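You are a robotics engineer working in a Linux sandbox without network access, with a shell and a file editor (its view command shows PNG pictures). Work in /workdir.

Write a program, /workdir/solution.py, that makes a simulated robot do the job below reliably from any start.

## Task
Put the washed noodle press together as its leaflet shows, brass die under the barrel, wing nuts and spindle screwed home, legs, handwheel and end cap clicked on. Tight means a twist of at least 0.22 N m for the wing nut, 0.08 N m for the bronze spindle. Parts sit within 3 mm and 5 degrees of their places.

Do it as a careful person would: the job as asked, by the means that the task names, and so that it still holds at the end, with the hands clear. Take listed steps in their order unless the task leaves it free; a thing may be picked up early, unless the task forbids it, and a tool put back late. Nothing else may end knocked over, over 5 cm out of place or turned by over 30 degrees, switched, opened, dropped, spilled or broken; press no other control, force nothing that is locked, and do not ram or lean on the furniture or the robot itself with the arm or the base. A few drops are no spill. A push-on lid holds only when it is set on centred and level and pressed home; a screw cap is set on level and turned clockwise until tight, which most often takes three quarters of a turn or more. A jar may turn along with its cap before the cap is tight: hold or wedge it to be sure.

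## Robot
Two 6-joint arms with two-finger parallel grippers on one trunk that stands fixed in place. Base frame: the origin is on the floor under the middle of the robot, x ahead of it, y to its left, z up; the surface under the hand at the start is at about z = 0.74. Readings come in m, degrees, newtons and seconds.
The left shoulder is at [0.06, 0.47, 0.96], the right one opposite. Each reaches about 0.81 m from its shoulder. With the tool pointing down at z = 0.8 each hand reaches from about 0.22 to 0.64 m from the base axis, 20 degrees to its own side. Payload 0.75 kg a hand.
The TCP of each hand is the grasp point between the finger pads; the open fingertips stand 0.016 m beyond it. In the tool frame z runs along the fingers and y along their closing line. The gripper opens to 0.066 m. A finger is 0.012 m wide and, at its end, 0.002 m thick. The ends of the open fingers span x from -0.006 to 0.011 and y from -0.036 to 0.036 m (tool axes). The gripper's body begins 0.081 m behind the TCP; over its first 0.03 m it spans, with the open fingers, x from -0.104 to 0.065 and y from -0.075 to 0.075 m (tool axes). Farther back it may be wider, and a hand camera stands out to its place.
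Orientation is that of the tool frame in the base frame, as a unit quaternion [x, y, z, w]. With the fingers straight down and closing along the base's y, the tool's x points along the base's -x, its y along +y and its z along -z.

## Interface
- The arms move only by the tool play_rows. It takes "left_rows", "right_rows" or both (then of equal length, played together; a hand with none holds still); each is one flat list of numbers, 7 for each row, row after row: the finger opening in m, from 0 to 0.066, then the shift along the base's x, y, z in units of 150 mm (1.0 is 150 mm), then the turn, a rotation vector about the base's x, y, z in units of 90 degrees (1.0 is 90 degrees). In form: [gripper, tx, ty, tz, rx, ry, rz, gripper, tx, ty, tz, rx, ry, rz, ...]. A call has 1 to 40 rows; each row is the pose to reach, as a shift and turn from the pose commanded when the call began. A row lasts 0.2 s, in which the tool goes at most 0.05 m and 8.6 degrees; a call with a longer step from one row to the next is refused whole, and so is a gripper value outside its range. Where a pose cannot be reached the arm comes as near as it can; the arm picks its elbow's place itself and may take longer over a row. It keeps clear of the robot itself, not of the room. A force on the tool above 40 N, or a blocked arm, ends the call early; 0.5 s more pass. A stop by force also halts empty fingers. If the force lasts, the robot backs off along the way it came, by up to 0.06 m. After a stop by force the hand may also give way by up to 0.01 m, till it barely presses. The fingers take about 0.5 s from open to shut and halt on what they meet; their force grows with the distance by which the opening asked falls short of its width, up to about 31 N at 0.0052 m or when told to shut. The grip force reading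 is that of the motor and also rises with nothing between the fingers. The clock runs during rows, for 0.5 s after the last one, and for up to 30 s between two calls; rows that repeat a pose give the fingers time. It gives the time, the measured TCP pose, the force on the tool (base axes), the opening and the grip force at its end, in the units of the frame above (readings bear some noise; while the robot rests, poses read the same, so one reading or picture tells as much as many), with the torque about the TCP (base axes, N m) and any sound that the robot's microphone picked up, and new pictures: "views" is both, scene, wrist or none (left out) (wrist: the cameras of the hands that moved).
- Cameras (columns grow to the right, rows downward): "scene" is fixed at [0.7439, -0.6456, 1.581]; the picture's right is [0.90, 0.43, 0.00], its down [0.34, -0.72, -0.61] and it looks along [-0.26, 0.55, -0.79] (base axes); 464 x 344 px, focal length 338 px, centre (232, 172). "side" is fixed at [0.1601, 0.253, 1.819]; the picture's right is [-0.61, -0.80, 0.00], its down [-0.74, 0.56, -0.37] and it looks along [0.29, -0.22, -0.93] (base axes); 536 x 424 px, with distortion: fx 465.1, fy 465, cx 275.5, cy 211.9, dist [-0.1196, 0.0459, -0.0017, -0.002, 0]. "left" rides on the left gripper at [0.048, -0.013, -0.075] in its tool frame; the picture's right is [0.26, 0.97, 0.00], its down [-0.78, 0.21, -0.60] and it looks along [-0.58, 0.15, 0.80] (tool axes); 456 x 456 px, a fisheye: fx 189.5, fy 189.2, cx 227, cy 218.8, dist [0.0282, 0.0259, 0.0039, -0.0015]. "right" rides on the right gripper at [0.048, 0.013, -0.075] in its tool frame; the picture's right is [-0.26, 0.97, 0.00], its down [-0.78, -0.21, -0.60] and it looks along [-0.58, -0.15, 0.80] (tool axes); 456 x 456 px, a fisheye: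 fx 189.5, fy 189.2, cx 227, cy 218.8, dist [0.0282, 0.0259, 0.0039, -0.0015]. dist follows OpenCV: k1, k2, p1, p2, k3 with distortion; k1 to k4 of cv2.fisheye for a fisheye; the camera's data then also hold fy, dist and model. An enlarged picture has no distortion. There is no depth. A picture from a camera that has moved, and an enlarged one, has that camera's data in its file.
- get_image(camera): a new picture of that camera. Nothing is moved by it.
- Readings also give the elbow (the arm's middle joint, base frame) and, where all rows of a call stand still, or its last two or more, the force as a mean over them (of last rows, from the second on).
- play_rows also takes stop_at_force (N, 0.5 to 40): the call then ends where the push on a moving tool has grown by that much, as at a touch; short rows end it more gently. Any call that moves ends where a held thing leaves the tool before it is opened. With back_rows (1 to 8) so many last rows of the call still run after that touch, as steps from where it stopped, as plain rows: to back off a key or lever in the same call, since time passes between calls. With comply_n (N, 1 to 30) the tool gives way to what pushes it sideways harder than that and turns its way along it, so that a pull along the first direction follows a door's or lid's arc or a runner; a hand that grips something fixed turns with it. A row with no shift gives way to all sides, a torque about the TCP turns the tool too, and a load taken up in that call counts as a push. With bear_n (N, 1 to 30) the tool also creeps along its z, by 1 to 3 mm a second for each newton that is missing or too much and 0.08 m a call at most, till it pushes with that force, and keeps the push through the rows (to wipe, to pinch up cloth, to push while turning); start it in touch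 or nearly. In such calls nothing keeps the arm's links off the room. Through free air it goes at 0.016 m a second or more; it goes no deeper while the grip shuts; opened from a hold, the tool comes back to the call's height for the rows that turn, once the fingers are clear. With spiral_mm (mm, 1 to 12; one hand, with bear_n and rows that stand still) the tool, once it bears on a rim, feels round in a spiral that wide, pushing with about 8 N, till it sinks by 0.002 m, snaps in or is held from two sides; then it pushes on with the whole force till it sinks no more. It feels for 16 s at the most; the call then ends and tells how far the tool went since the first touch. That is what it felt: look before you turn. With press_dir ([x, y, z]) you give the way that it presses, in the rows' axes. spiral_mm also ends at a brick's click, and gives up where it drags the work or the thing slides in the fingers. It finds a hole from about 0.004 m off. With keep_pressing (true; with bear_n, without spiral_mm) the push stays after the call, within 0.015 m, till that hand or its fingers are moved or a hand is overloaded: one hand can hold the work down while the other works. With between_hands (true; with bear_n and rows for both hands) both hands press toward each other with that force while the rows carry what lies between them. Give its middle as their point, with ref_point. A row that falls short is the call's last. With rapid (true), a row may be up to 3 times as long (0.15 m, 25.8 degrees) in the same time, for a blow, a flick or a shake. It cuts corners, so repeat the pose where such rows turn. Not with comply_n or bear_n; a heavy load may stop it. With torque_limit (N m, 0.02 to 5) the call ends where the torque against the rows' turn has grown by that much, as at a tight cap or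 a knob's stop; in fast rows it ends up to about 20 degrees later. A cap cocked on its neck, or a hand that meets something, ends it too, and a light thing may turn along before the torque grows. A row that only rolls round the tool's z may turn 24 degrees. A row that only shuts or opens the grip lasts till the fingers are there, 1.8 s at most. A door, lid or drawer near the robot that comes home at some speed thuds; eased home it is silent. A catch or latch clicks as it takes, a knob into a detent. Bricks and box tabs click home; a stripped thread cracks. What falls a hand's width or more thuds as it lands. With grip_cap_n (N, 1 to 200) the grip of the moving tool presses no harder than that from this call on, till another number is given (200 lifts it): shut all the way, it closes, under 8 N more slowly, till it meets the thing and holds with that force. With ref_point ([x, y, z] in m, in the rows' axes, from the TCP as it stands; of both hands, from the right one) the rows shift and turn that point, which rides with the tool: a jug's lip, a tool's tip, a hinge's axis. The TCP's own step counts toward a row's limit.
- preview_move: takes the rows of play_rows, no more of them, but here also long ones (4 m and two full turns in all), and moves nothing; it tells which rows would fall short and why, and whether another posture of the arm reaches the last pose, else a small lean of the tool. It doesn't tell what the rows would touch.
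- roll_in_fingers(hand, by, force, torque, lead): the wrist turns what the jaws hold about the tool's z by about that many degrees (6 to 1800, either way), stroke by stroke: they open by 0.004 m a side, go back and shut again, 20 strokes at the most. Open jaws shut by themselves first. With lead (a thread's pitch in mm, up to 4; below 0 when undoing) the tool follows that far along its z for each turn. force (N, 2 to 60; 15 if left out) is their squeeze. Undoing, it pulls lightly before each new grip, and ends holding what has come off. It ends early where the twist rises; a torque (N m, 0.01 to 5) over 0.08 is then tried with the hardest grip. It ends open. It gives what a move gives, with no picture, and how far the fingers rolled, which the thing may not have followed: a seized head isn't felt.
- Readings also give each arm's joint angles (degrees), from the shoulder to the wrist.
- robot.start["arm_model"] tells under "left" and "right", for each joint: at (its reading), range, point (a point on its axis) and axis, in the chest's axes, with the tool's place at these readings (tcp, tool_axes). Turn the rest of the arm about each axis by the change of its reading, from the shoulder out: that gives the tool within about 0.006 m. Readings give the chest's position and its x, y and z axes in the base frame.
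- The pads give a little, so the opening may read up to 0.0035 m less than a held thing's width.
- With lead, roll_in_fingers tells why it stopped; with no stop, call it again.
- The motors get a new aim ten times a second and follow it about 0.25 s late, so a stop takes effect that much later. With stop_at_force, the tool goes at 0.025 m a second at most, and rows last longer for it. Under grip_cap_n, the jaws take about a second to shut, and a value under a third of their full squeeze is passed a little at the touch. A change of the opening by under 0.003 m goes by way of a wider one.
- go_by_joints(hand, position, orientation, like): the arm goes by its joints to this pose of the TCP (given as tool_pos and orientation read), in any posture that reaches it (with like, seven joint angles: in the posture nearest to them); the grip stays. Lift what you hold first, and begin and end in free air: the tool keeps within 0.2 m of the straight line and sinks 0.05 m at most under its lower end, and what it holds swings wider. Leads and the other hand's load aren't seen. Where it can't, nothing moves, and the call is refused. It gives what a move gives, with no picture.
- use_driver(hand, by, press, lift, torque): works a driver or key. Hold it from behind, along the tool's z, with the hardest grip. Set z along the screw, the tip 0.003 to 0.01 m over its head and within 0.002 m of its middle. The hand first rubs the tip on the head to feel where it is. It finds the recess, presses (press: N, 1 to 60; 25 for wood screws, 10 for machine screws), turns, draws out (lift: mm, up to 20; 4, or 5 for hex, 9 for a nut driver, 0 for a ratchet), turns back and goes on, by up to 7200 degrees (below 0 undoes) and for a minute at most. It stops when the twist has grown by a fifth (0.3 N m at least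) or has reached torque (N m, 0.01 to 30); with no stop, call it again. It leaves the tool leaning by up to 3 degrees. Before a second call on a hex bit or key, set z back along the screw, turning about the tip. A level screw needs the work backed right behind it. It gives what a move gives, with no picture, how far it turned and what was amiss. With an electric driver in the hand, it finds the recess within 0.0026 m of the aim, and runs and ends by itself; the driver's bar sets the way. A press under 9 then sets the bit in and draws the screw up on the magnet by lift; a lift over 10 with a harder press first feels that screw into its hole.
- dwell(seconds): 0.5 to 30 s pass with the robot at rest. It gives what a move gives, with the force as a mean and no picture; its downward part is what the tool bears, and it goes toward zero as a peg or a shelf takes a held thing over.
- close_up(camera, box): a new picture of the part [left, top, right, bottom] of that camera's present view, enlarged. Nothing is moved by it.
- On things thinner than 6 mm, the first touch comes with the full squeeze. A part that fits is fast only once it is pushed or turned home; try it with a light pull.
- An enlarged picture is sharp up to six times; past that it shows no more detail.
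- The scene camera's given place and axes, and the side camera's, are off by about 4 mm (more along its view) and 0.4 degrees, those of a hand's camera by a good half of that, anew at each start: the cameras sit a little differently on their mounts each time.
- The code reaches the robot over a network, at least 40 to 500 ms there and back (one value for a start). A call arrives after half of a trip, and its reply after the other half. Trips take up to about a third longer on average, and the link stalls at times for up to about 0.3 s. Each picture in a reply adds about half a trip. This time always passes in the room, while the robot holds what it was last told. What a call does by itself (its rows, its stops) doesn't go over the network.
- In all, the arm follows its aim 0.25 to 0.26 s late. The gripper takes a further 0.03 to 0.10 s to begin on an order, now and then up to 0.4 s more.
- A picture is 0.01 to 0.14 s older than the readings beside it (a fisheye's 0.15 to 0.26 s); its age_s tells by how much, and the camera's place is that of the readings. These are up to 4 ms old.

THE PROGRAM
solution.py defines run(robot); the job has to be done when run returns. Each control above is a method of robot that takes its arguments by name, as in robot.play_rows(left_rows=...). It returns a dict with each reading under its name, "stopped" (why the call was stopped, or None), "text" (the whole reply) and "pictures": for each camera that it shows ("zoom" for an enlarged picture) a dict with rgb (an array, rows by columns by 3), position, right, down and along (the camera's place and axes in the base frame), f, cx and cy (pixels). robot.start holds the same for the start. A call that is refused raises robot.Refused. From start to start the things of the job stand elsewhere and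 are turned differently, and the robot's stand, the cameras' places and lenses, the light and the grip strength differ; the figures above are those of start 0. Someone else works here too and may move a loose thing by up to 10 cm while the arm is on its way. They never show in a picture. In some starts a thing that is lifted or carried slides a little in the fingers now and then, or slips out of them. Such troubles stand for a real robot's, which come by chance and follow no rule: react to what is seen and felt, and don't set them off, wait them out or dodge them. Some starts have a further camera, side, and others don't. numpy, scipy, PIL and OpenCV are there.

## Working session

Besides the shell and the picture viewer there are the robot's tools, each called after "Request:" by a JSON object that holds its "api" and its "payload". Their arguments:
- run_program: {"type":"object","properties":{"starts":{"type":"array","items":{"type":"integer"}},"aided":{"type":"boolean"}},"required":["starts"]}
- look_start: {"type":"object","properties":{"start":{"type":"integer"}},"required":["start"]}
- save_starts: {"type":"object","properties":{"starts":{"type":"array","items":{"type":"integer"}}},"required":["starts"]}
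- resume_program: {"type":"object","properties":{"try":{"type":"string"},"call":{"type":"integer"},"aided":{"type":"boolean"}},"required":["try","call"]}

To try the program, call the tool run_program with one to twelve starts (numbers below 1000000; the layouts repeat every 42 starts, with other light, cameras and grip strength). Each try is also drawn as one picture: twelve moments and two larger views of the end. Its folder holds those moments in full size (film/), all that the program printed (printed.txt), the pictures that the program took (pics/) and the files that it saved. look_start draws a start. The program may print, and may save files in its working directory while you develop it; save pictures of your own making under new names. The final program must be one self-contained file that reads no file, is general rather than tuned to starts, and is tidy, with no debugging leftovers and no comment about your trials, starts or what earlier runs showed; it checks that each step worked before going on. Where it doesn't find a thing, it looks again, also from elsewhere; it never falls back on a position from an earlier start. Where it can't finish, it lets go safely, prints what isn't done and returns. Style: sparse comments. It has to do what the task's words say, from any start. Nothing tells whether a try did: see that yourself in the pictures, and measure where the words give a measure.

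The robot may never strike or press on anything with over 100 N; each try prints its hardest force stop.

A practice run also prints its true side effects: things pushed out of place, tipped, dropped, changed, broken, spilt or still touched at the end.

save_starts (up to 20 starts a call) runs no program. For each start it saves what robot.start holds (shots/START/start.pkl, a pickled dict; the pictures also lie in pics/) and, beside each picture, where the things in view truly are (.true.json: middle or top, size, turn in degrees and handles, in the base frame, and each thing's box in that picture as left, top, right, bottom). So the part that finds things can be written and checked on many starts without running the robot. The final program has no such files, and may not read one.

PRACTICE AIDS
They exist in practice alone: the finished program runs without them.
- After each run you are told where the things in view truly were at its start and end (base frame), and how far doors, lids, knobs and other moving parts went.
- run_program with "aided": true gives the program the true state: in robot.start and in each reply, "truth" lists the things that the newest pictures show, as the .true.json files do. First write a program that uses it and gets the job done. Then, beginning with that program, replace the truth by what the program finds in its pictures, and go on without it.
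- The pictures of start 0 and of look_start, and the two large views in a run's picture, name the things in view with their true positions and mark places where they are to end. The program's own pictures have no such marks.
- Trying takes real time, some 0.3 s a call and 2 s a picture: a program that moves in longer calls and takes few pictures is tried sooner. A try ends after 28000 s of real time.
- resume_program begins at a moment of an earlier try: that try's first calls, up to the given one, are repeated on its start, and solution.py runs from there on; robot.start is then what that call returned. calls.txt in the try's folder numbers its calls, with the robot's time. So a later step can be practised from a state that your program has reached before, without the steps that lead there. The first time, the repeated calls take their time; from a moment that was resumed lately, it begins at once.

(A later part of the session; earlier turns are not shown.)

```bash
cd /workdir; ls; wc -l src/*.py dev/*.py; cat src/a_geom.py src/b_parts.py
```

```text
dev
pics
runs
shots
solution.py
src
start0
  234 src/a_geom.py
  175 src/b_parts.py
  231 src/c_vision.py
  263 src/d_arm.py
   50 dev/basic.py
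   28 dev/cam.py
   51 dev/fitdims.py
   14 dev/lib.py
   13 dev/mont.py
   20 dev/rect.py
   15 dev/t1.py
   10 dev/t10.py
   41 dev/t11.py
    8 dev/t12.py
   27 dev/t2.py
   11 dev/t3.py
   29 dev/t4.py
   16 dev/t5.py
   23 dev/t6.py
   34 dev/t7.py
   10 dev/t8.py
   11 dev/t9.py
 1314 total
"""Assembles the noodle press.

Every part has a small geometric model. Its edges are fitted to the pictures to find the part, to learn where the
soft arms truly are, and to line up what a hand holds with its place. The base is fixed near the end of the arms'
reach, so grasps are planned with a leaning tool and checked for room.
"""
import itertools

import cv2
import numpy as np
from scipy.spatial.transform import Rotation

cv2.setNumThreads(1)

MM = 0.001
DEG = np.pi / 180
BENCH = 0.74
PIXEL_MIDDLE = 0.5
HANDS = ("left", "right")
UP = np.array([0.0, 0.0, 1.0])


# ---------------------------------------------------------------- frames

def norm(v):
    return float(np.linalg.norm(v))


def unit(v):
    return np.asarray(v, float) / (np.linalg.norm(v, axis=-1, keepdims=True) + 1e-12)


def wrap(a, period=2 * np.pi):
    return (a + period / 2) % period - period / 2


def rot(v):
    return cv2.Rodrigues(np.asarray(v, float))[0]


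def rotvec(R):
    return Rotation.from_matrix(R).as_rotvec()


def frame(t=(0, 0, 0), R=None):
    T = np.eye(4)
    T[:3, 3] = t
    if R is not None:
        T[:3, :3] = R
    return T


def flat(x, y, z, yaw=0.0):
    return frame((x, y, z), rot([0, 0, yaw]))


def inv(T):
    return frame(-T[:3, :3].T @ T[:3, 3], T[:3, :3].T)


def apply(T, P):
    return np.asarray(P) @ T[:3, :3].T + T[:3, 3]


def shifted(T, d):
    return frame(T[:3, 3] + d, T[:3, :3])


def nudged(T, x, pivot=None):
    """T shifted by x[:3] and turned by x[3:] about pivot, all in the outer frame."""
    pivot = T[:3, 3] if pivot is None else pivot
    R = rot(x[3:])
    return frame(pivot + R @ (T[:3, 3] - pivot) + x[:3], R @ T[:3, :3])


def gap(A, B):
    """The shift and turn that take A to B."""
    return np.r_[B[:3, 3] - A[:3, 3], rotvec(B[:3, :3] @ A[:3, :3].T)]


def yaw_of(T):
    return float(np.arctan2(T[1, 0], T[0, 0]))


def lean_of(T):
    return float(np.arccos(np.clip(T[2, 2], -1, 1)))


def spin(T, angle):
    return T @ flat(0, 0, 0, angle)


def skews(P):
    S = np.zeros(P.shape[:-1] + (3, 3))
    S[..., 0, 1], S[..., 0, 2], S[..., 1, 2] = -P[..., 2], P[..., 1], -P[..., 0]
    return S - np.swapaxes(S, -1, -2)


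# ---------------------------------------------------------------- shapes

class Shape:
    """A part made of upright rounds and slabs (given in mm): its edges, outlines and solid volume."""

    def __init__(self):
        self.points, self.tangents = np.zeros((0, 3)), np.zeros((0, 3))
        self.flanks = np.zeros((0, 5))
        self.solids = []
        self.low, self.high = np.full(3, 1.0), np.full(3, -1.0)

    def _add(self, P, T):
        self.points = np.vstack([self.points, P * MM])
        self.tangents = np.vstack([self.tangents, T])

    def _solid(self, at, z0, z1, half, boxy, holes):
        at, half = np.array(at) * MM, np.array(half) * MM
        self.solids.append((at, z0 * MM, z1 * MM, half, boxy, np.array(holes, float).reshape(-1, 3) * MM))
        self.low = np.minimum(self.low, [*(at - half), z0 * MM])
        self.high = np.maximum(self.high, [*(at + half), z1 * MM])

    def arc(self, z, r, at=(0, 0), start=0.0, sweep=2 * np.pi, count=None):
        count = count or max(4, int(sweep / np.pi * (8 + 0.9 * r)))
        a = start + sweep * (np.arange(count) + 0.5) / count
        c, s = np.cos(a), np.sin(a)
        self._add(np.c_[at[0] + r * c, at[1] + r * s, 0 * a + z], np.c_[-s, c, 0 * a])
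        return self

    def line(self, a, b, count=None):
        a, b = np.array(a, float), np.array(b, float)
        count = count or max(3, int(norm(b - a) / 5))
        self._add(a + np.outer((np.arange(count) + 0.5) / count, b - a), np.tile(unit(b - a), (count, 1)))
        return self

    def round(self, z0, z1, r0, r1=None, bore=0.0, at=(0, 0), rims="bt", bores="bt", flank=True):
        r1 = r0 if r1 is None else r1
        for key, z, r in (("b", z0, r0), ("t", z1, r1)):
            if key in rims:
                self.arc(z, r, at)
            if bore and key in bores:
                self.arc(z, bore, at)
        if flank:
            count = 1 + int(np.sqrt(z1 - z0) * 2)
            u = (np.arange(count) + 0.5) / count
            rows = np.c_[0 * u + at[0], 0 * u + at[1], z0 + u * (z1 - z0), r0 + u * (r1 - r0)] * MM
            self.flanks = np.vstack([self.flanks, np.c_[rows, 0 * u + (r1 - r0) / (z1 - z0)]])
        self._solid(at, z0, z1, [min(r0, r1)] * 2, False, [(*at, bore)] if bore else [])
        return self

    def slab(self, z0, z1, hx, hy, corner=0.0, holes=(), at=(0, 0), rims="bt"):
        for key, z in (("b", z0), ("t", z1)):
            if key not in rims:
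                continue
            for s in (-1, 1):
                self.line((at[0] - hx + corner, at[1] + s * hy, z), (at[0] + hx - corner, at[1] + s * hy, z))
                self.line((at[0] + s * hx, at[1] - hy + corner, z), (at[0] + s * hx, at[1] + hy - corner, z))
            if corner > 3:
                for k, (sx, sy) in enumerate(((1, 1), (-1, 1), (-1, -1), (1, -1))):
                    self.arc(z, corner, (at[0] + sx * (hx - corner), at[1] + sy * (hy - corner)), k * np.pi / 2, np.pi / 2)
            for x, y, r in holes:
                self.arc(z, r, (x, y))
        self._solid(at, z0, z1, (hx, hy), True, holes)
        return self

    @property
    def middle(self):
        return (self.low + self.high) / 2

    @property
    def radius(self):
        return norm(self.high - self.low) / 2

    def edges(self, eye):
        """Points and tangents of all edges and outlines for a viewer at eye."""
        x, y, z, r, slope = self.flanks.T
        dx, dy = eye[0] - x, eye[1] - y
        half = np.arccos(np.clip((r + slope * (eye[2] - z)) / (np.hypot(dx, dy) + 1e-9), -1, 1))
        P, T = [self.points], [self.tangents]
        for side in (-1, 1):
            a = np.arctan2(dy, dx) + side * half
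            P.append(np.c_[x + r * np.cos(a), y + r * np.sin(a), z])
            T.append(unit(np.c_[slope * np.cos(a), slope * np.sin(a), 0 * a + 1]))
        return np.vstack(P), np.vstack(T)

    def hides(self, P, eye, grow):
        """Which points the shape, grown by that much, hides from eye."""
        hidden = np.zeros(len(P), bool)
        D = eye - P
        D = np.where(np.abs(D) < 1e-9, 1e-9, D)
        flat_sq = D[:, 0] ** 2 + D[:, 1] ** 2

        def through_circle(x, y, r):
            ox, oy = P[:, 0] - x, P[:, 1] - y
            b = (ox * D[:, 0] + oy * D[:, 1]) / flat_sq
            disc = b * b - (ox * ox + oy * oy - r * r) / flat_sq
            root = np.where(disc > 0, np.sqrt(np.abs(disc)), -9.0)
            return -b - root, -b + root

        def through_band(axis, lo, hi):
            a, b = (lo - P[:, axis]) / D[:, axis], (hi - P[:, axis]) / D[:, axis]
            return np.minimum(a, b), np.maximum(a, b)

        for at, z0, z1, half, boxy, holes in self.solids:
            spans = [through_band(2, z0 - grow, z1 + grow)]
            if boxy:
                spans += [through_band(k, at[k] - half[k] - grow, at[k] + half[k] + grow) for k in (0, 1)]
            else:
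                spans.append(through_circle(*at, half[0] + grow))
            enter = np.maximum(np.max([s[0] for s in spans], 0), 0)
            leave = np.minimum(np.min([s[1] for s in spans], 0), 1)
            hit = leave > enter
            if hit.any():
                for x, y, r in holes:
                    a, b = through_circle(x, y, r - grow)
                    hit &= ~((a <= enter) & (b >= leave))
                hidden |= hit
        return hidden

    def distance(self, P):
        """Distance of points from the solid volume, below zero inside."""
        best = np.full(len(P), 1.0)
        for at, z0, z1, half, boxy, holes in self.solids:
            d = P[:, :2] - at
            if boxy:
                d = np.abs(d) - half
                side = np.hypot(*np.maximum(d, 0).T) + np.minimum(d.max(1), 0)
            else:
                side = np.hypot(*d.T) - half[0]
            for x, y, r in holes:
                side = np.maximum(side, r - np.hypot(P[:, 0] - x, P[:, 1] - y))
            tall = np.maximum(z0 - P[:, 2], P[:, 2] - z1)
            outside = np.hypot(np.maximum(side, 0), np.maximum(tall, 0))
            best = np.minimum(best, outside + np.minimum(np.maximum(side, tall), 0))
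        return best


PEGS = [(80 * a, 36 * b) for a in (-1, 1) for b in (-1, 1)]
AXIS_Y, POST_X, RING_X, RING_Y = 30, 58, 40, -55


def make_shapes():
    base = Shape().slab(0, 16, 105, 85, rims="").slab(0.6, 15.9, 104.4, 84.4, 2, rims="b")
    for s in (-1, 1):
        base.line((-102, s * 84.4, 15.7), (102, s * 84.4, 15.7)).line((s * 104.4, -82, 15.7), (s * 104.4, 82, 15.7))
        base.round(16, 21, 26.45, bore=22.8, at=(s * RING_X, RING_Y))
    base.solids = base.solids[2:] + [(np.zeros(2), 0.001, 0.0156, np.array([0.1043, 0.0843]), True, np.zeros((0, 3)))]
    base.round(16, 20.1, 37.75, bore=34.5, at=(0, AXIS_Y))
    for x, y in PEGS:
        base.round(16, 30.4, 4.95, at=(x, y + AXIS_Y)).round(30.4, 32, 4.95, 3.6, at=(x, y + AXIS_Y), rims="t")

    table = Shape().slab(0, 8, 95, 50, 8, [(x, y, 5.55) for x, y in PEGS] + [(0, 0, 17.9)]).round(8, 18, 25.15, bore=22.85)
    nut = Shape().round(0, 10, 9, bore=4.55)
    for s in (-1, 1):
        at = (s * POST_X, 0)
        table.round(8, 108, 6.45, at=at).round(108, 132.8, 3.95, at=at).round(132.8, 134, 3.95, 2.8, at=at, rims="t")
        nut.slab(3, 18.3, 5.5, 1.9, at=(s * 13.3, 0))
        for a in (-1, 1):
            nut.line((s * 18.7, a * 1.7, 4), (s * 18.7, a * 1.7, 17))

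    return {
        "base": base,
        "leg": Shape().round(0, 60, 10.9).round(60, 69.3, 4.95).round(69.3, 71, 4.95, 3.2, rims="t").arc(17, 10.9),
        "dish": Shape().round(0, 9, 32.5, 35.6, 30.5, rims="b", bores="").round(9, 18, 35.6, 38.8, 33.5, rims="", bores="")
        .round(18, 27.6, 38.8, 42, 36.6, rims="t", bores="").round(0, 3, 31, rims="", flank=False).arc(3.2, 30.3),
        "table": table,
        "seal": Shape().round(0.4, 4.7, 29.35, bore=25.9),
        "stand": Shape().round(0, 10, 28.7, rims="b").round(10, 12.8, 24.3, rims="t", flank=False),
        "die": Shape().round(0, 16.8, 22).round(16.8, 18, 22, 20.8, rims="", flank=False),
        "barrel": Shape().round(0, 70, 29.15, bore=26.5),
        "piston": Shape().round(0, 14, 25.35).round(14, 74.2, 8.95).round(74.2, 76, 7.5, rims="", flank=False),
        "lid": Shape().round(7, 16, 29.1, bore=9.8).round(0, 7, 25.3, bore=9.8, rims="b", bores="b"),
        "yoke": Shape().slab(0, 14, 75, 18, 11, [(-POST_X, 0, 4.4), (POST_X, 0, 4.4), (0, 0, 6.45)]),
        "nut": nut,
        "spindle": Shape().round(0, 34, 5.85).round(34, 48, 14.8).round(48, 75.5, 4.95).round(75.5, 77, 3.8, rims="", flank=False),
        "wheel": Shape().round(0, 10, 41.5, bore=32.7).round(0, 17, 13.9, bore=5.4),
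        "cap": Shape().round(0, 14.3, 10.95).round(14.3, 19.6, 10.95, 6.6, rims="t"),
        "holder": Shape().slab(0, 5, 25, 25).round(5, 25, 12, bore=7),
    }


SHAPES = make_shapes()


# ---------------------------------------------------------------- arm kinematics

UPPER_ARM, FOREARM, WRIST = 0.3059, 0.3, 0.1998
TOOL_AXES = np.array([[0, 0, 1.0], [0, 1, 0], [-1, 0, 0]])
DOWN = np.diag([-1.0, 1, -1])


def about(axis, angle):
    """Turns about one axis, for any array of angles."""
    angle = np.asarray(angle, float)
    R = np.zeros(angle.shape + (3, 3))
    i, j = (axis + 1) % 3, (axis + 2) % 3
    R[..., axis, axis] = 1
    R[..., i, i] = R[..., j, j] = np.cos(angle)
    R[..., j, i] = np.sin(angle)
    R[..., i, j] = -np.sin(angle)
    return R


def tool_turn(azimuth, tilt, roll=0.0):
    """The tool pointing down, then leaning so that the fingers point out along azimuth."""
    return about(2, azimuth) @ about(1, -np.asarray(tilt)) @ DOWN @ about(2, roll)


def joints_for(shoulder, T):
    """Waist, shoulder, elbow, forearm roll, wrist bend and wrist roll for any array of tool poses."""
    w = T[..., :3, 3] - WRIST * T[..., :3, 2] - shoulder
    d = np.linalg.norm(w, axis=-1)
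    waist = np.arctan2(w[..., 1], w[..., 0])
    lift = np.arccos(np.clip((UPPER_ARM ** 2 + d * d - FOREARM ** 2) / (2 * UPPER_ARM * d), -1, 1))
    elbow = np.arccos(np.clip((d * d - UPPER_ARM ** 2 - FOREARM ** 2) / (2 * UPPER_ARM * FOREARM), -1, 1))
    pitch = -np.arcsin(w[..., 2] / d) - lift
    M = np.swapaxes(about(2, waist) @ about(1, pitch + elbow), -1, -2) @ T[..., :3, :3] @ TOOL_AXES.T
    bend = np.arccos(np.clip(M[..., 0, 0], -1, 1))
    return np.stack([waist, pitch, elbow, np.arctan2(M[..., 1, 0], -M[..., 2, 0]), bend,
                     np.arctan2(M[..., 0, 1], M[..., 0, 2])], -1)


def forward(shoulder, q):
    """The tool pose, and each joint's point and axis."""
    R, p, points, axes = np.eye(3), np.array(shoulder, float), [], []
    for angle, axis, length in zip(q, (2, 1, 1, 0, 1, 0), (0, UPPER_ARM, FOREARM, 0, 0, WRIST)):
        points.append(p)
        axes.append(R[:, axis])
        R = R @ about(axis, angle)
        p = p + length * R[:, 0]
    return frame(p, R @ TOOL_AXES), np.array(points), np.array(axes)


def reach_margin(q):
    """How far joint angles lie inside the arm's limits, in metres at the wrist (a degree counts as 3 mm)."""
    stretch = np.sqrt(UPPER_ARM ** 2 + FOREARM ** 2 + 2 * UPPER_ARM * FOREARM * np.cos(np.maximum(q[..., 2], 0)))
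    q = q / DEG
    turns = np.min([-9.8 - q[..., 1], (q[..., 4] - 8) / 2, 124 - q[..., 4], 110 - np.abs(q[..., 3]),
                    172 - np.abs(q[..., 5]), 160 - q[..., 2]], 0)
    return np.minimum(0.603 - stretch, turns * 3 * MM)


# ---------------------------------------------------------------- the gripper's shape

FINGER = [(16, -2, 7, 2.5), (0, -7.7, 10.4, 10), (-16, -13.5, 14, 17), (-35, -20, 18, 24), (-58, -26, 24, 26)]
FINGER_OUTLINE = [((-1.9, 0, 16.4), (-25.7, 6.6, -50)), ((6.9, 3.9, 17.2), (18, 24.6, -35)), ((0, 0, 16.4), (5.5, 0, 16.3))]
BODY = [((-14, 26), (-75, 75), (-100, -81)), ((-22, 26), (-72, 72), (-120, -100)), ((-34, 22), (-28, 28), (-145, -95)),
        ((-104, -56), (-22, 22), (-140, -84)), ((-60, -30), (-11, 11), (-138, -110)), ((-30, 30), (-32, 32), (-225, -145))]
CAMERA_BOX = {"left": ((34, 66), (-30, 4), (-104, -76)), "right": ((34, 66), (-4, 30), (-104, -76))}


def boxes(rows):
    shape = Shape()
    for (x0, x1), (y0, y1), (z0, z1) in rows:
        shape.slab(z0, z1, (x1 - x0) / 2, (y1 - y0) / 2, at=((x0 + x1) / 2, (y0 + y1) / 2), rims="")
    return shape


def finger_at(z):
    table = np.array(FINGER[::-1], float)
    return [np.interp(z, table[:, 0], table[:, k]) for k in (1, 2, 3)]


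def finger_shape(side):
    cuts = [16, 11, 6, 0, -7, -15, -25, -36, -48, -62, -81]
    rows = []
    for z1, z0 in zip(cuts, cuts[1:]):
        x0, x1, thick = finger_at(max((z0 + z1) / 2, -58))
        rows.append(((x0, x1), sorted((0, side * thick)), (z0, z1)))
    return boxes(rows)


FINGER_SHAPES = {side: finger_shape(side) for side in (-1, 1)}
BODY_SHAPE = boxes(BODY)


def hand_bodies(T, width, grow):
    fingers = [(shape, T @ frame((0, side * width / 2, 0)), grow) for side, shape in FINGER_SHAPES.items()]
    return fingers + [(BODY_SHAPE, T, grow)]




def skin(rows, spacing):
    """Points on the faces of boxes given in mm."""
    points = []
    for box in rows:
        axes = [np.linspace(lo, hi, int((hi - lo) / spacing) + 2) for lo, hi in box]
        grid = np.stack(np.meshgrid(*axes, indexing="ij"), -1)
        inner = np.zeros(grid.shape[:3], bool)
        inner[1:-1, 1:-1, 1:-1] = True
        points.append(grid[~inner])
    return np.vstack(points) * MM


def finger_skin():
    points = []
    for z in np.r_[16, 12, 7, np.arange(0, -81, -8)]:
        x0, x1, thick = finger_at(z)
        points += [(x, y, z) for x in np.linspace(x0, x1, int((x1 - x0) / 9) + 2) for y in np.linspace(0, thick, int(thick / 12) + 2)]
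    return np.array(points) * MM


FINGER_SKIN = finger_skin()
BODY_SKINS = {hand: skin(BODY + [CAMERA_BOX[hand]], 11) for hand in HANDS}


def hand_skin(hand, width):
    """Points on the hand, and how much nearer than the rest each may come to things: the tips go closest."""
    finger = FINGER_SKIN + [0, width / 2, 0]
    P = np.vstack([finger, finger * [1, -1, 1], BODY_SKINS[hand]])
    return P, np.interp(P[:, 2], [-0.03, 0.016], [0, 7 * MM])
```

```bash
cd /workdir; cat src/c_vision.py src/d_arm.py
```

```text
# ---------------------------------------------------------------- pictures and edge fitting

class View:
    """A picture with its lens and the best known pose of its camera."""

    def __init__(self, picture):
        self.rgb = np.ascontiguousarray(picture["rgb"])
        self.size = np.array(self.rgb.shape[1::-1])
        self.focal = np.array([picture["f"], picture.get("fy", picture["f"])], float)
        self.centre = np.array([picture["cx"], picture["cy"]], float) - PIXEL_MIDDLE
        self.model, self.dist = picture.get("model"), picture.get("dist")
        axes = np.array([picture["right"], picture["down"], picture["along"]], float).T
        self.given = frame(picture["position"], Rotation.from_matrix(axes).as_matrix())
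        self.pose = self.given.copy()
        self.blockers = []
        self._slopes = None

    @property
    def eye(self):
        return self.pose[:3, 3]

    def lens(self, Q):
        z = Q[..., 2:]
        if self.model == "fisheye":
            r = np.linalg.norm(Q[..., :2], axis=-1, keepdims=True) + 1e-12
            t = np.arctan2(r, z)
            k, s = self.dist, t * t
            uv = Q[..., :2] * (t * (1 + s * (k[0] + s * (k[1] + s * (k[2] + s * k[3])))) / r)
        else:
            uv = Q[..., :2] / np.maximum(z, 1e-4)
            if self.model == "radial":
                k1, k2, p1, p2, k3 = self.dist
                u, v = np.clip(uv[..., 0], -1.3, 1.3), np.clip(uv[..., 1], -1.3, 1.3)
                s = u * u + v * v
                g = 1 + s * (k1 + s * (k2 + s * k3))
                uv = np.stack([u * g + 2 * p1 * u * v + p2 * (s + 2 * u * u), v * g + p1 * (s + 2 * v * v) + 2 * p2 * u * v], -1)
        return uv * self.focal + self.centre

    def project(self, P):
        return self.lens((np.asarray(P) - self.eye) @ self.pose[:3, :3])

    def inside(self, uv, margin=3):
        ok = np.all((uv > margin) & (uv < self.size - 1 - margin), -1)
        if self.model == "fisheye":
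            ok &= np.linalg.norm(uv - self.centre, axis=-1) < 0.47 * self.size[0] - margin
        return ok

    @property
    def slopes(self):
        if self._slopes is None:
            image = cv2.GaussianBlur(np.sqrt(self.rgb.astype(np.float32) + 20) * 20, (0, 0), 0.8)
            self._slopes = [cv2.Sobel(image, cv2.CV_32F, 1 - k, k, ksize=3, scale=1 / 8) for k in (0, 1)]
        return self._slopes

    def strength(self, uv, normal):
        """Colour change across the normal at pixels uv (N, K, 2), damped where the change runs another way."""
        uv = uv.astype(np.float32)
        gx, gy = (cv2.remap(g, uv, None, cv2.INTER_LINEAR) for g in self.slopes)
        nx, ny = (normal[:, k, None, None].astype(np.float32) for k in (0, 1))
        across, along = ((gx * nx + gy * ny) ** 2).mean(-1), ((gy * nx - gx * ny) ** 2).mean(-1)
        return np.sqrt(across) * (across / (across + along + 0.05)) ** 2

    def colours(self, P):
        uv = self.project(P).astype(np.float32)
        return cv2.remap(self.rgb, uv.reshape(1, -1, 2), None, cv2.INTER_LINEAR)[0].astype(float)

    def hidden(self, P, others):
        """Which points lie behind the given (shape, pose, margin) bodies or behind the robot."""
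        hidden = np.zeros(len(P), bool)
        ray = self.eye - P
        length_sq = (ray ** 2).sum(1) + 1e-12
        for shape, T, grow in list(others) + self.blockers:
            to = apply(T, shape.middle) - P
            near = to - ray * np.clip((to * ray).sum(1) / length_sq, 0, 1)[:, None]
            test = np.nonzero(~hidden & ((near ** 2).sum(1) < (shape.radius + grow) ** 2))[0]
            if len(test):
                back = inv(T)
                hidden[test] = shape.hides(apply(back, P[test]), apply(back, self.eye), grow)
        return hidden

    def visible_edges(self, shape, T, others=()):
        P, D = shape.edges(apply(inv(T), self.eye))
        P, D = apply(T, P), D @ T[:3, :3].T
        keep = self.inside(self.project(P))
        P, D = P[keep], D[keep]
        keep = ~self.hidden(P, [(shape, T, -0.12 * MM), *others])
        return P[keep], D[keep]


class Edges:
    """Model edge points of one view, with the picture's edges found along their normals."""

    PEAKS = 6

    def __init__(self, view, P, D):
        self.view, self.P = view, P
        self.uv = view.project(P)
        jac = np.stack([view.project(P + e * 1e-5) - self.uv for e in np.eye(3)], -1) / 1e-5
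        self.tangent = unit(np.einsum("nij,nj->ni", jac, D))
        self.normal = self.tangent[:, ::-1] * [1, -1]
        self.pull = np.einsum("ni,nij->nj", self.normal, jac)

    def jacobian(self, pivot):
        return np.c_[self.pull, np.cross(self.P - pivot, self.pull)]

    def search(self, reach):
        steps = np.arange(-reach - 1, reach + 2.0)
        line = self.uv[:, None] + steps[None, :, None] * self.normal[:, None]
        g = sum(self.view.strength(line + k * self.tangent[:, None], self.normal) for k in (-1.5, 0, 1.5)) / 3
        a, b, c = g[:, :-2], g[:, 1:-1], g[:, 2:]
        peak = (b >= a) & (b > c) & self.view.inside(line[:, 1:-1], 1)
        worth = np.where(peak, b * b / (b * b + 2.0 ** 2) * (0.6 + 0.4 * b / (b + 10)), 0)
        where = steps[1:-1] + 0.5 * (a - c) / np.minimum(a - 2 * b + c, -1e-6) * peak
        order = np.argsort(-worth, 1)[:, :self.PEAKS + reach // 4]
        return np.take_along_axis(where, order, 1), np.take_along_axis(worth, order, 1)


def solve_edges(J, where, worth, start, reach, rng):
    """The change x, in units of its prior's spread, that lays the model edges (moving by J x) on found ones."""
    size = J.shape[1]
    per_point = min(1.0, 120 / len(J))

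    def merit(x, width):
        miss = (where - (J @ x)[:, None]) / width
        return (worth * np.exp(-0.5 * miss * miss)).max(1).sum() * per_point - 0.25 * np.sum((x + start) ** 2)

    def settle(x, widths):
        for width in widths:
            w = worth * np.exp(-0.5 * ((where - (J @ x)[:, None]) / width) ** 2)
            total = w.sum(1)
            aim = (w * where).sum(1) / (total + 1e-9)
            weight = total / (total + 0.15) * worth.max(1) * per_point / max(width, 1.0) ** 2
            H = (J.T * weight) @ J + np.eye(size)
            x = np.linalg.solve(H, J.T @ (weight * aim) - start)
        return x, H

    seeds = [np.zeros(size)]
    if reach > 6:
        cells = np.arange(-reach - 2, reach + 3)
        rows = np.arange(len(J))[::max(1, len(J) // 200)]
        cloud = rng.normal(size=(1200, size)) * rng.uniform(0.2, 1.4, (1200, 1)) - start
        for width in np.geomspace(reach / 6, 1.3, 4):
            table = (worth[rows, None] * np.exp(-0.5 * ((where[rows, None] - cells[:, None]) / width) ** 2)).max(2)
            table = (table - 0.7 * table.mean(1, keepdims=True)).astype(np.float32)
            index = np.clip(np.rint(cloud @ J[rows].T).astype(int) + reach + 2, 0, len(cells) - 1)
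            score = table[np.arange(len(rows)), index].mean(1) * 120 - 0.25 * ((cloud + start) ** 2).sum(1)
            best = cloud[np.argsort(-score)[:24]]
            step = np.linalg.cholesky(np.linalg.inv(J[rows].T @ J[rows] / len(rows) / width ** 2 + 4 * np.eye(size)))
            jitter = rng.normal(size=(600, size)) @ step.T * rng.uniform(0.1, 0.9, (600, 1))
            cloud = np.vstack([best, np.repeat(best, 25, 0) + jitter])
        seeds += list(best[:12:3])
    tries = [settle(x, (2.0, 1.5, 1.2, 1.0, 0.8, 0.8)) for x in seeds]
    x, H = max(tries, key=lambda t: merit(t[0], 0.9))
    miss = np.abs(where - (J @ x)[:, None])
    return x, H, float((worth * (miss < 1.3)).max(1).mean())


class Fit:
    """A fitted pose, its covariance as shift and turn about pivot, and how well the edges agreed."""

    def __init__(self, pose, cov=None, pivot=None, quality=0.0, count=0):
        self.pose, self.cov, self.pivot, self.quality, self.count = pose, cov, pivot, quality, count


def fit_pose(T, spread, pivot, edges_at, sign, rounds=3, most=40):
    """Refines T within spread (6 x n) about pivot; edges_at(T) gives the Edges that move with it, or against it."""
    rng = np.random.default_rng(1)
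    x, fit = np.zeros(spread.shape[1]), Fit(T)
    for k in range(rounds):
        groups = [e for e in edges_at(fit.pose) if len(e.P)]
        if sum(len(e.P) for e in groups) < 12:
            return Fit(T)
        J = sign * np.vstack([e.jacobian(pivot + spread[:3] @ x) for e in groups]) @ spread
        reach = int(np.clip(2.5 * np.percentile(np.linalg.norm(J, axis=1), 80), 4, most))
        reach = min(reach, (most, 9, 4)[min(k, 2)])
        found = [e.search(reach) for e in groups]
        step, H, quality = solve_edges(J, np.vstack([f[0] for f in found]), np.vstack([f[1] for f in found]), x, reach, rng)
        x = x + step
        fit = Fit(nudged(T, spread @ x, pivot), spread @ np.linalg.inv(H) @ spread.T, pivot, quality, len(J))
    return fit


def thinned(P, D, most):
    keep = np.linspace(0, len(P) - 1, most).astype(int) if len(P) > most else slice(None)
    return P[keep], D[keep]


def fit_body(views, shape, T, spread, others=(), **options):
    def edges_at(pose):
        return [Edges(v, *thinned(*v.visible_edges(shape, pose, others), 260)) for v in views]

    return fit_pose(T, spread, apply(T, shape.middle), edges_at, 1, **options)


def spread_of(shift, turn):
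    """Columns of independent errors: shift in mm and turn in degrees, each one number or three."""
    S = np.diag(np.r_[np.broadcast_to(shift, 3) * MM, np.broadcast_to(turn, 3) * DEG])
    return S[:, np.diag(S) > 0]


def fit_camera(views, bodies, T, spread, extra=(), **options):
    """Refines the pose T that the views' cameras ride on, from the edges of known (shape, pose) bodies."""
    mounts = [inv(T) @ v.pose for v in views]
    riders = [[(s, inv(T) @ pose, grow) for s, pose, grow in v.blockers] for v in views]

    def carry(pose):
        for v, mount, rider in zip(views, mounts, riders):
            v.pose, v.blockers = pose @ mount, [(s, pose @ local, grow) for s, local, grow in rider]

    def edges_at(pose):
        carry(pose)
        groups = []
        for v in views:
            seen = [v.visible_edges(s, at, [(o, p, -0.12 * MM) for o, p in bodies if p is not at] + list(extra)) for s, at in bodies]
            groups.append(Edges(v, *evenly(v, np.vstack([p for p, _ in seen]), np.vstack([d for _, d in seen]), 500)))
        return groups

    fit = fit_pose(T, spread, T[:3, 3], edges_at, -1, **options)
    carry(fit.pose)
    return fit


def evenly(view, P, D, most):
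    """Edge points thinned so that none crowd in the picture."""
    if len(P):
        cell = np.floor(view.project(P) / 4).astype(int)
        keep = np.sort(np.unique(cell[:, 0] * 4096 + cell[:, 1], return_index=True)[1])
        P, D = P[keep], D[keep]
    return thinned(P, D, most)




# ---------------------------------------------------------------- arms

OPEN = 0.066
JOINT_ZEROS = np.array([0, -78.795, -11.19, 0, -0.04, 0])
FRICTION = np.array([0.13, 1.15, 0.42, 0.1, 0.14, 0.1]) * DEG
SAG = np.array([0, 0.2, 0.09, 0.65, 0.65, 0]) * DEG
STILL = np.array([0.015, 0.015, 0.03, 0.04, 0.03, 0.04]) * DEG
OFFSET_SPREAD = np.array([1.3, 1.3, 1.3, 3, 3, 2.5]) * DEG
LINK_MASSES = (0.8, 0.7, 0.2, 0.7)


class Setback(Exception):
    """A step did not go as planned."""


def jacobian_at(shoulder, q):
    T, points, axes = forward(shoulder, q)
    return T, np.r_[np.cross(axes, T[:3, 3] - points).T, axes.T]


def weight_torques(shoulder, q):
    T, P, A = forward(shoulder, q)
    centres = [(P[1] + P[2]) / 2, (P[2] + P[3]) / 2, P[4], P[5] + 0.08 * T[:3, 2]]
    loads = list(zip(LINK_MASSES, centres, (2, 3, 4, 6)))
    return np.array([sum(m * 9.8 * np.cross(UP, c - P[j]) @ A[j] for m, c, k in loads if k > j) for j in range(6)])


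class Misreading:
    """Learns how the true tool pose differs from the read one: joint offsets plus a part that varies with posture."""

    def __init__(self, shoulder):
        self.shoulder, self.samples, self.solved = shoulder, [], None

    def rigid_part(self):
        """The joints' offsets and the shoulder's shift."""
        if self.solved is None:
            return np.zeros(6), np.zeros(3)
        x = self.solved[1].T @ self.solved[3]
        return x[:6] * OFFSET_SPREAD, x[6:9] * 7 * MM

    def features(self, q):
        T, J = jacobian_at(self.shoulder, q)
        slide = np.r_[np.eye(3), np.zeros((3, 3))]
        return np.hstack([J * OFFSET_SPREAD, slide * 7 * MM, slide @ T[:3, :3] * 2 * MM])

    def kernel(self, qa, Fa, qb, Fb):
        apart = (((qa[:, None] - qb[None]) / [0.3, 0.35, 0.5, 0.6, 0.6, 1.0]) ** 2).sum(-1)
        local = np.diag([2.2 * MM] * 3 + [0.55 * DEG] * 3) ** 2
        return Fa @ Fb.T + np.kron(0.85 * np.exp(-0.5 * apart) + 0.15 * np.exp(-8 * apart), local)

    def add(self, q, error, cov):
        noise = cov + np.diag([0.35 * MM] * 3 + [0.1 * DEG] * 3) ** 2
        self.samples = [s for s in self.samples if np.abs(s[0] - q).max() > 0.05][-45:] + [(q, self.features(q), error, noise)]
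        qs, F = np.array([s[0] for s in self.samples]), np.vstack([s[1] for s in self.samples])
        K = self.kernel(qs, F, qs, F)
        for i, s in enumerate(self.samples):
            K[6 * i:6 * i + 6, 6 * i:6 * i + 6] += s[3]
        K = np.linalg.inv(K)
        self.solved = qs, F, K, K @ np.concatenate([s[2] for s in self.samples])

    def predict(self, q):
        F = self.features(q)
        cov = self.kernel(q[None], F, q[None], F)
        if self.solved is None:
            return np.zeros(6), cov
        qs, Fs, K, weights = self.solved
        cross = self.kernel(q[None], F, qs, Fs)
        return cross @ weights, cov - cross @ K @ cross.T


class Arm:
    """One arm. Its moves are aimed at read poses, and lead each joint by the lag that its friction causes."""

    def __init__(self, link, hand):
        self.link, self.hand = link, hand
        start = link.last
        self.shoulder = np.array(start["arm_model"][hand]["point"][1]) + np.round(start["chest position"], 3)
        self.signs = np.array([-1, 1, 1, -1, 1, -1]) if hand == "left" else np.ones(6)
        self.misreading = Misreading(self.shoulder)
        self.command = self.reported
        self.opening = OPEN
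        self.learned = np.zeros((2, 6))
        self.held = None
        self.eye = start["pictures"][hand]
        self.mount = self.find_mount()

    def reading(self, name):
        return self.link.last[f"{self.hand}_{name}"]

    @property
    def reported(self):
        return frame(self.reading("tool_pos"), Rotation.from_quat(self.reading("orientation")).as_matrix())

    @property
    def angles(self):
        """The joint angles that agree best with the angles and the pose as read."""
        q = (np.delete(self.reading("joint angles"), 2) * self.signs + JOINT_ZEROS) * DEG
        T, J = jacobian_at(self.shoulder, q)
        weights = 1 / np.array([0.12 * MM] * 3 + [0.09 * DEG] * 3)
        J = J * weights[:, None]
        return q + np.linalg.solve(J.T @ J + np.eye(6) / (0.03 * DEG) ** 2, J.T @ (gap(T, self.reported) * weights))

    @property
    def read(self):
        return self.pose_at(self.angles)

    @property
    def width(self):
        return float(self.reading("gripper_width"))

    def joints(self, T):
        return joints_for(self.shoulder, T)

    def pose_at(self, q):
        return forward(self.shoulder, q)[0]

    def true_of(self, T):
        return nudged(T, self.misreading.predict(self.joints(T))[0])

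    def read_of(self, T):
        guess = T
        for _ in range(3):
            guess = nudged(T, -self.misreading.predict(self.joints(guess))[0])
        return guess

    def margin(self, T):
        """The reach margin for any array of true tool poses."""
        offsets, shift = self.misreading.rigid_part()
        return reach_margin(joints_for(self.shoulder + shift, T) - offsets)

    def lags(self, q):
        """Command minus joint angle while each joint runs down (row 0) or up (row 1)."""
        load = weight_torques(self.shoulder, q)
        friction = FRICTION + np.eye(6)[1] * 0.12 * DEG * (load[1] - 7)
        sag = -load * SAG
        return np.array([sag - friction, sag + friction]) + self.learned

    def resync(self, T=None):
        """Makes the commanded pose known again."""
        T = self.command if T is None else T
        self.link.call("go_by_joints", hand=self.hand, position=T[:3, 3].tolist(), like=list(self.reading("joint angles")),
                       orientation=Rotation.from_matrix(T[:3, :3]).as_quat().tolist())
        self.command = T

    def play(self, poses, openings=None, **options):
        """Plays commanded poses, with further rows between any that lie too far apart."""
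        openings = [self.opening] * len(poses) if openings is None else openings
        steps, last = [], self.command
        for T, opening in zip(poses, openings):
            d = gap(last, T)
            count = int(max(norm(d[:3]) / 0.047, norm(d[3:]) / (8.2 * DEG))) + 1
            steps += [(nudged(last, d * (k + 1) / count), opening) for k in range(count)]
            last = T
        while steps:
            rows = []
            for T, opening in steps[:40]:
                d = gap(self.command, T)
                if norm(d[3:]) > 170 * DEG:
                    break
                rows += [float(opening), *(d[:3] / 0.15).tolist(), *(d[3:] / (90 * DEG)).tolist()]
            (T, self.opening), steps = steps[len(rows) // 7 - 1], steps[len(rows) // 7:]
            reply = self.link.call("play_rows", **{f"{self.hand}_rows": rows}, **options)
            self.command = T
            if reply["stopped"] or "out of reach" in reply["text"]:
                self.command = self.read
                raise Setback(f"the {self.hand} arm was stopped ({reply['stopped'] or 'out of reach'})")
        return reply

    def follow(self, path, learn=True, **options):
        """Runs through joint angles, one set to a row, after a row that takes up the friction."""
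        q = self.angles
        lead, ways, poses = self.joints(self.command) - q, np.zeros(6), []
        for target in path:
            low, high = self.lags(target)
            moves = np.abs(target - q) > STILL
            ways = np.where(moves, np.sign(target - q), ways)
            before, lead = lead, np.where(ways > 0, high, np.where(ways < 0, low, lead))
            if not poses and np.abs(lead - before)[1:3].max() > 0.5 * DEG:
                poses.append(self.pose_at(q + before + 0.85 * (lead - before)))
            q = np.where(moves, target, q)
            poses.append(self.pose_at(target + lead))
        reply = self.play(poses, **options)
        if learn:
            miss = np.clip(target - self.angles, -0.5 * FRICTION, 0.5 * FRICTION)
            for j in np.nonzero(ways)[0]:
                self.learned[int(ways[j] > 0), j] += miss[j] * (0.6 if j == 1 else 0.3)
        return reply

    def line(self, T, pace=5 * MM, **options):
        """Goes straight to a read pose, slowing toward the end."""
        start = self.read
        d = gap(start, T)
        count = int(max(norm(d[:3]), norm(d[3:]) * 0.15) / pace) + 2
        u = 1 - (1 - np.arange(1, count + 1) / count) ** 2
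        return self.follow([self.joints(nudged(start, d * s)) for s in u], **options)

    def settle(self, T, within=0.7 * MM, tries=3):
        """Goes to a read pose, again while the tool rests too far to its side."""
        for k in range(tries):
            self.line(T)
            miss = gap(self.read, T)
            if norm(miss[:2]) < within and abs(miss[2]) < 2 * MM:
                break

    def grip(self, opening, force=200):
        self.opening = opening
        self.play([self.command] * 2, grip_cap_n=force)

    def views(self, *targets):
        """The hand camera's picture, or enlarged ones of (centre, radius) balls, placed where the hand is believed."""
        whole = self.link.call("get_image", camera=self.hand)["pictures"][self.hand] if not targets else self.eye
        views = [View(whole)]
        tool = self.true_of(self.read)
        views[0].pose = tool @ self.mount
        if targets:
            views = [self.link.enlarged(self.hand, views[0], *target) for target in targets]
        for view in views:
            view.pose, view.blockers = tool @ self.mount, hand_bodies(tool, self.width, 1.5 * MM)
        return views, tool

    def find_mount(self):
        """Places the camera on the hand by the outlines of the open fingers."""
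        view = View(self.eye)
        view.pose = inv(self.reported) @ view.given
        outline = Shape()
        for side in (-1, 1):
            for a, b in FINGER_OUTLINE:
                ends = (np.array([a, b]) + [0, self.width / MM / 2, 0]) * [1, side, 1]
                outline.line(*ends, count=int(norm(ends[1] - ends[0]) / 2) + 1)

        def edges_at(pose):
            view.pose = pose
            return [Edges(view, outline.points, outline.tangents)]

        fit = fit_pose(view.pose, spread_of([2, 2, 3], 0.25), view.eye, edges_at, -1, rounds=4)
        return fit.pose


class Link:
    """The robot and its latest readings."""

    def __init__(self, robot):
        self.robot, self.last = robot, dict(robot.start)

    def call(self, name, **arguments):
        try:
            reply = getattr(self.robot, name)(**arguments)
        except self.robot.Refused as refusal:
            raise Setback(f"{name} was refused: {refusal}") from None
        self.last.update(reply)
        return reply

    def enlarged(self, camera, view, centre, radius):
        """An enlarged picture that holds the ball round centre."""
        ray = unit(centre - view.eye)
        side = unit(np.cross(ray, view.pose[:3, 1]))
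        ring = [np.cos(a) * side + np.sin(a) * np.cross(ray, side) for a in np.arange(8) * np.pi / 4]
        uv = view.project(centre + radius * np.array(ring))
        low, high = np.clip(uv.min(0), 0, view.size - 20), np.clip(uv.max(0), 20, view.size)
        box = [int(v) for v in np.r_[low, np.maximum(high, low + 20)]]
        return View(self.call("close_up", camera=camera, box=box)["pictures"]["zoom"])
```

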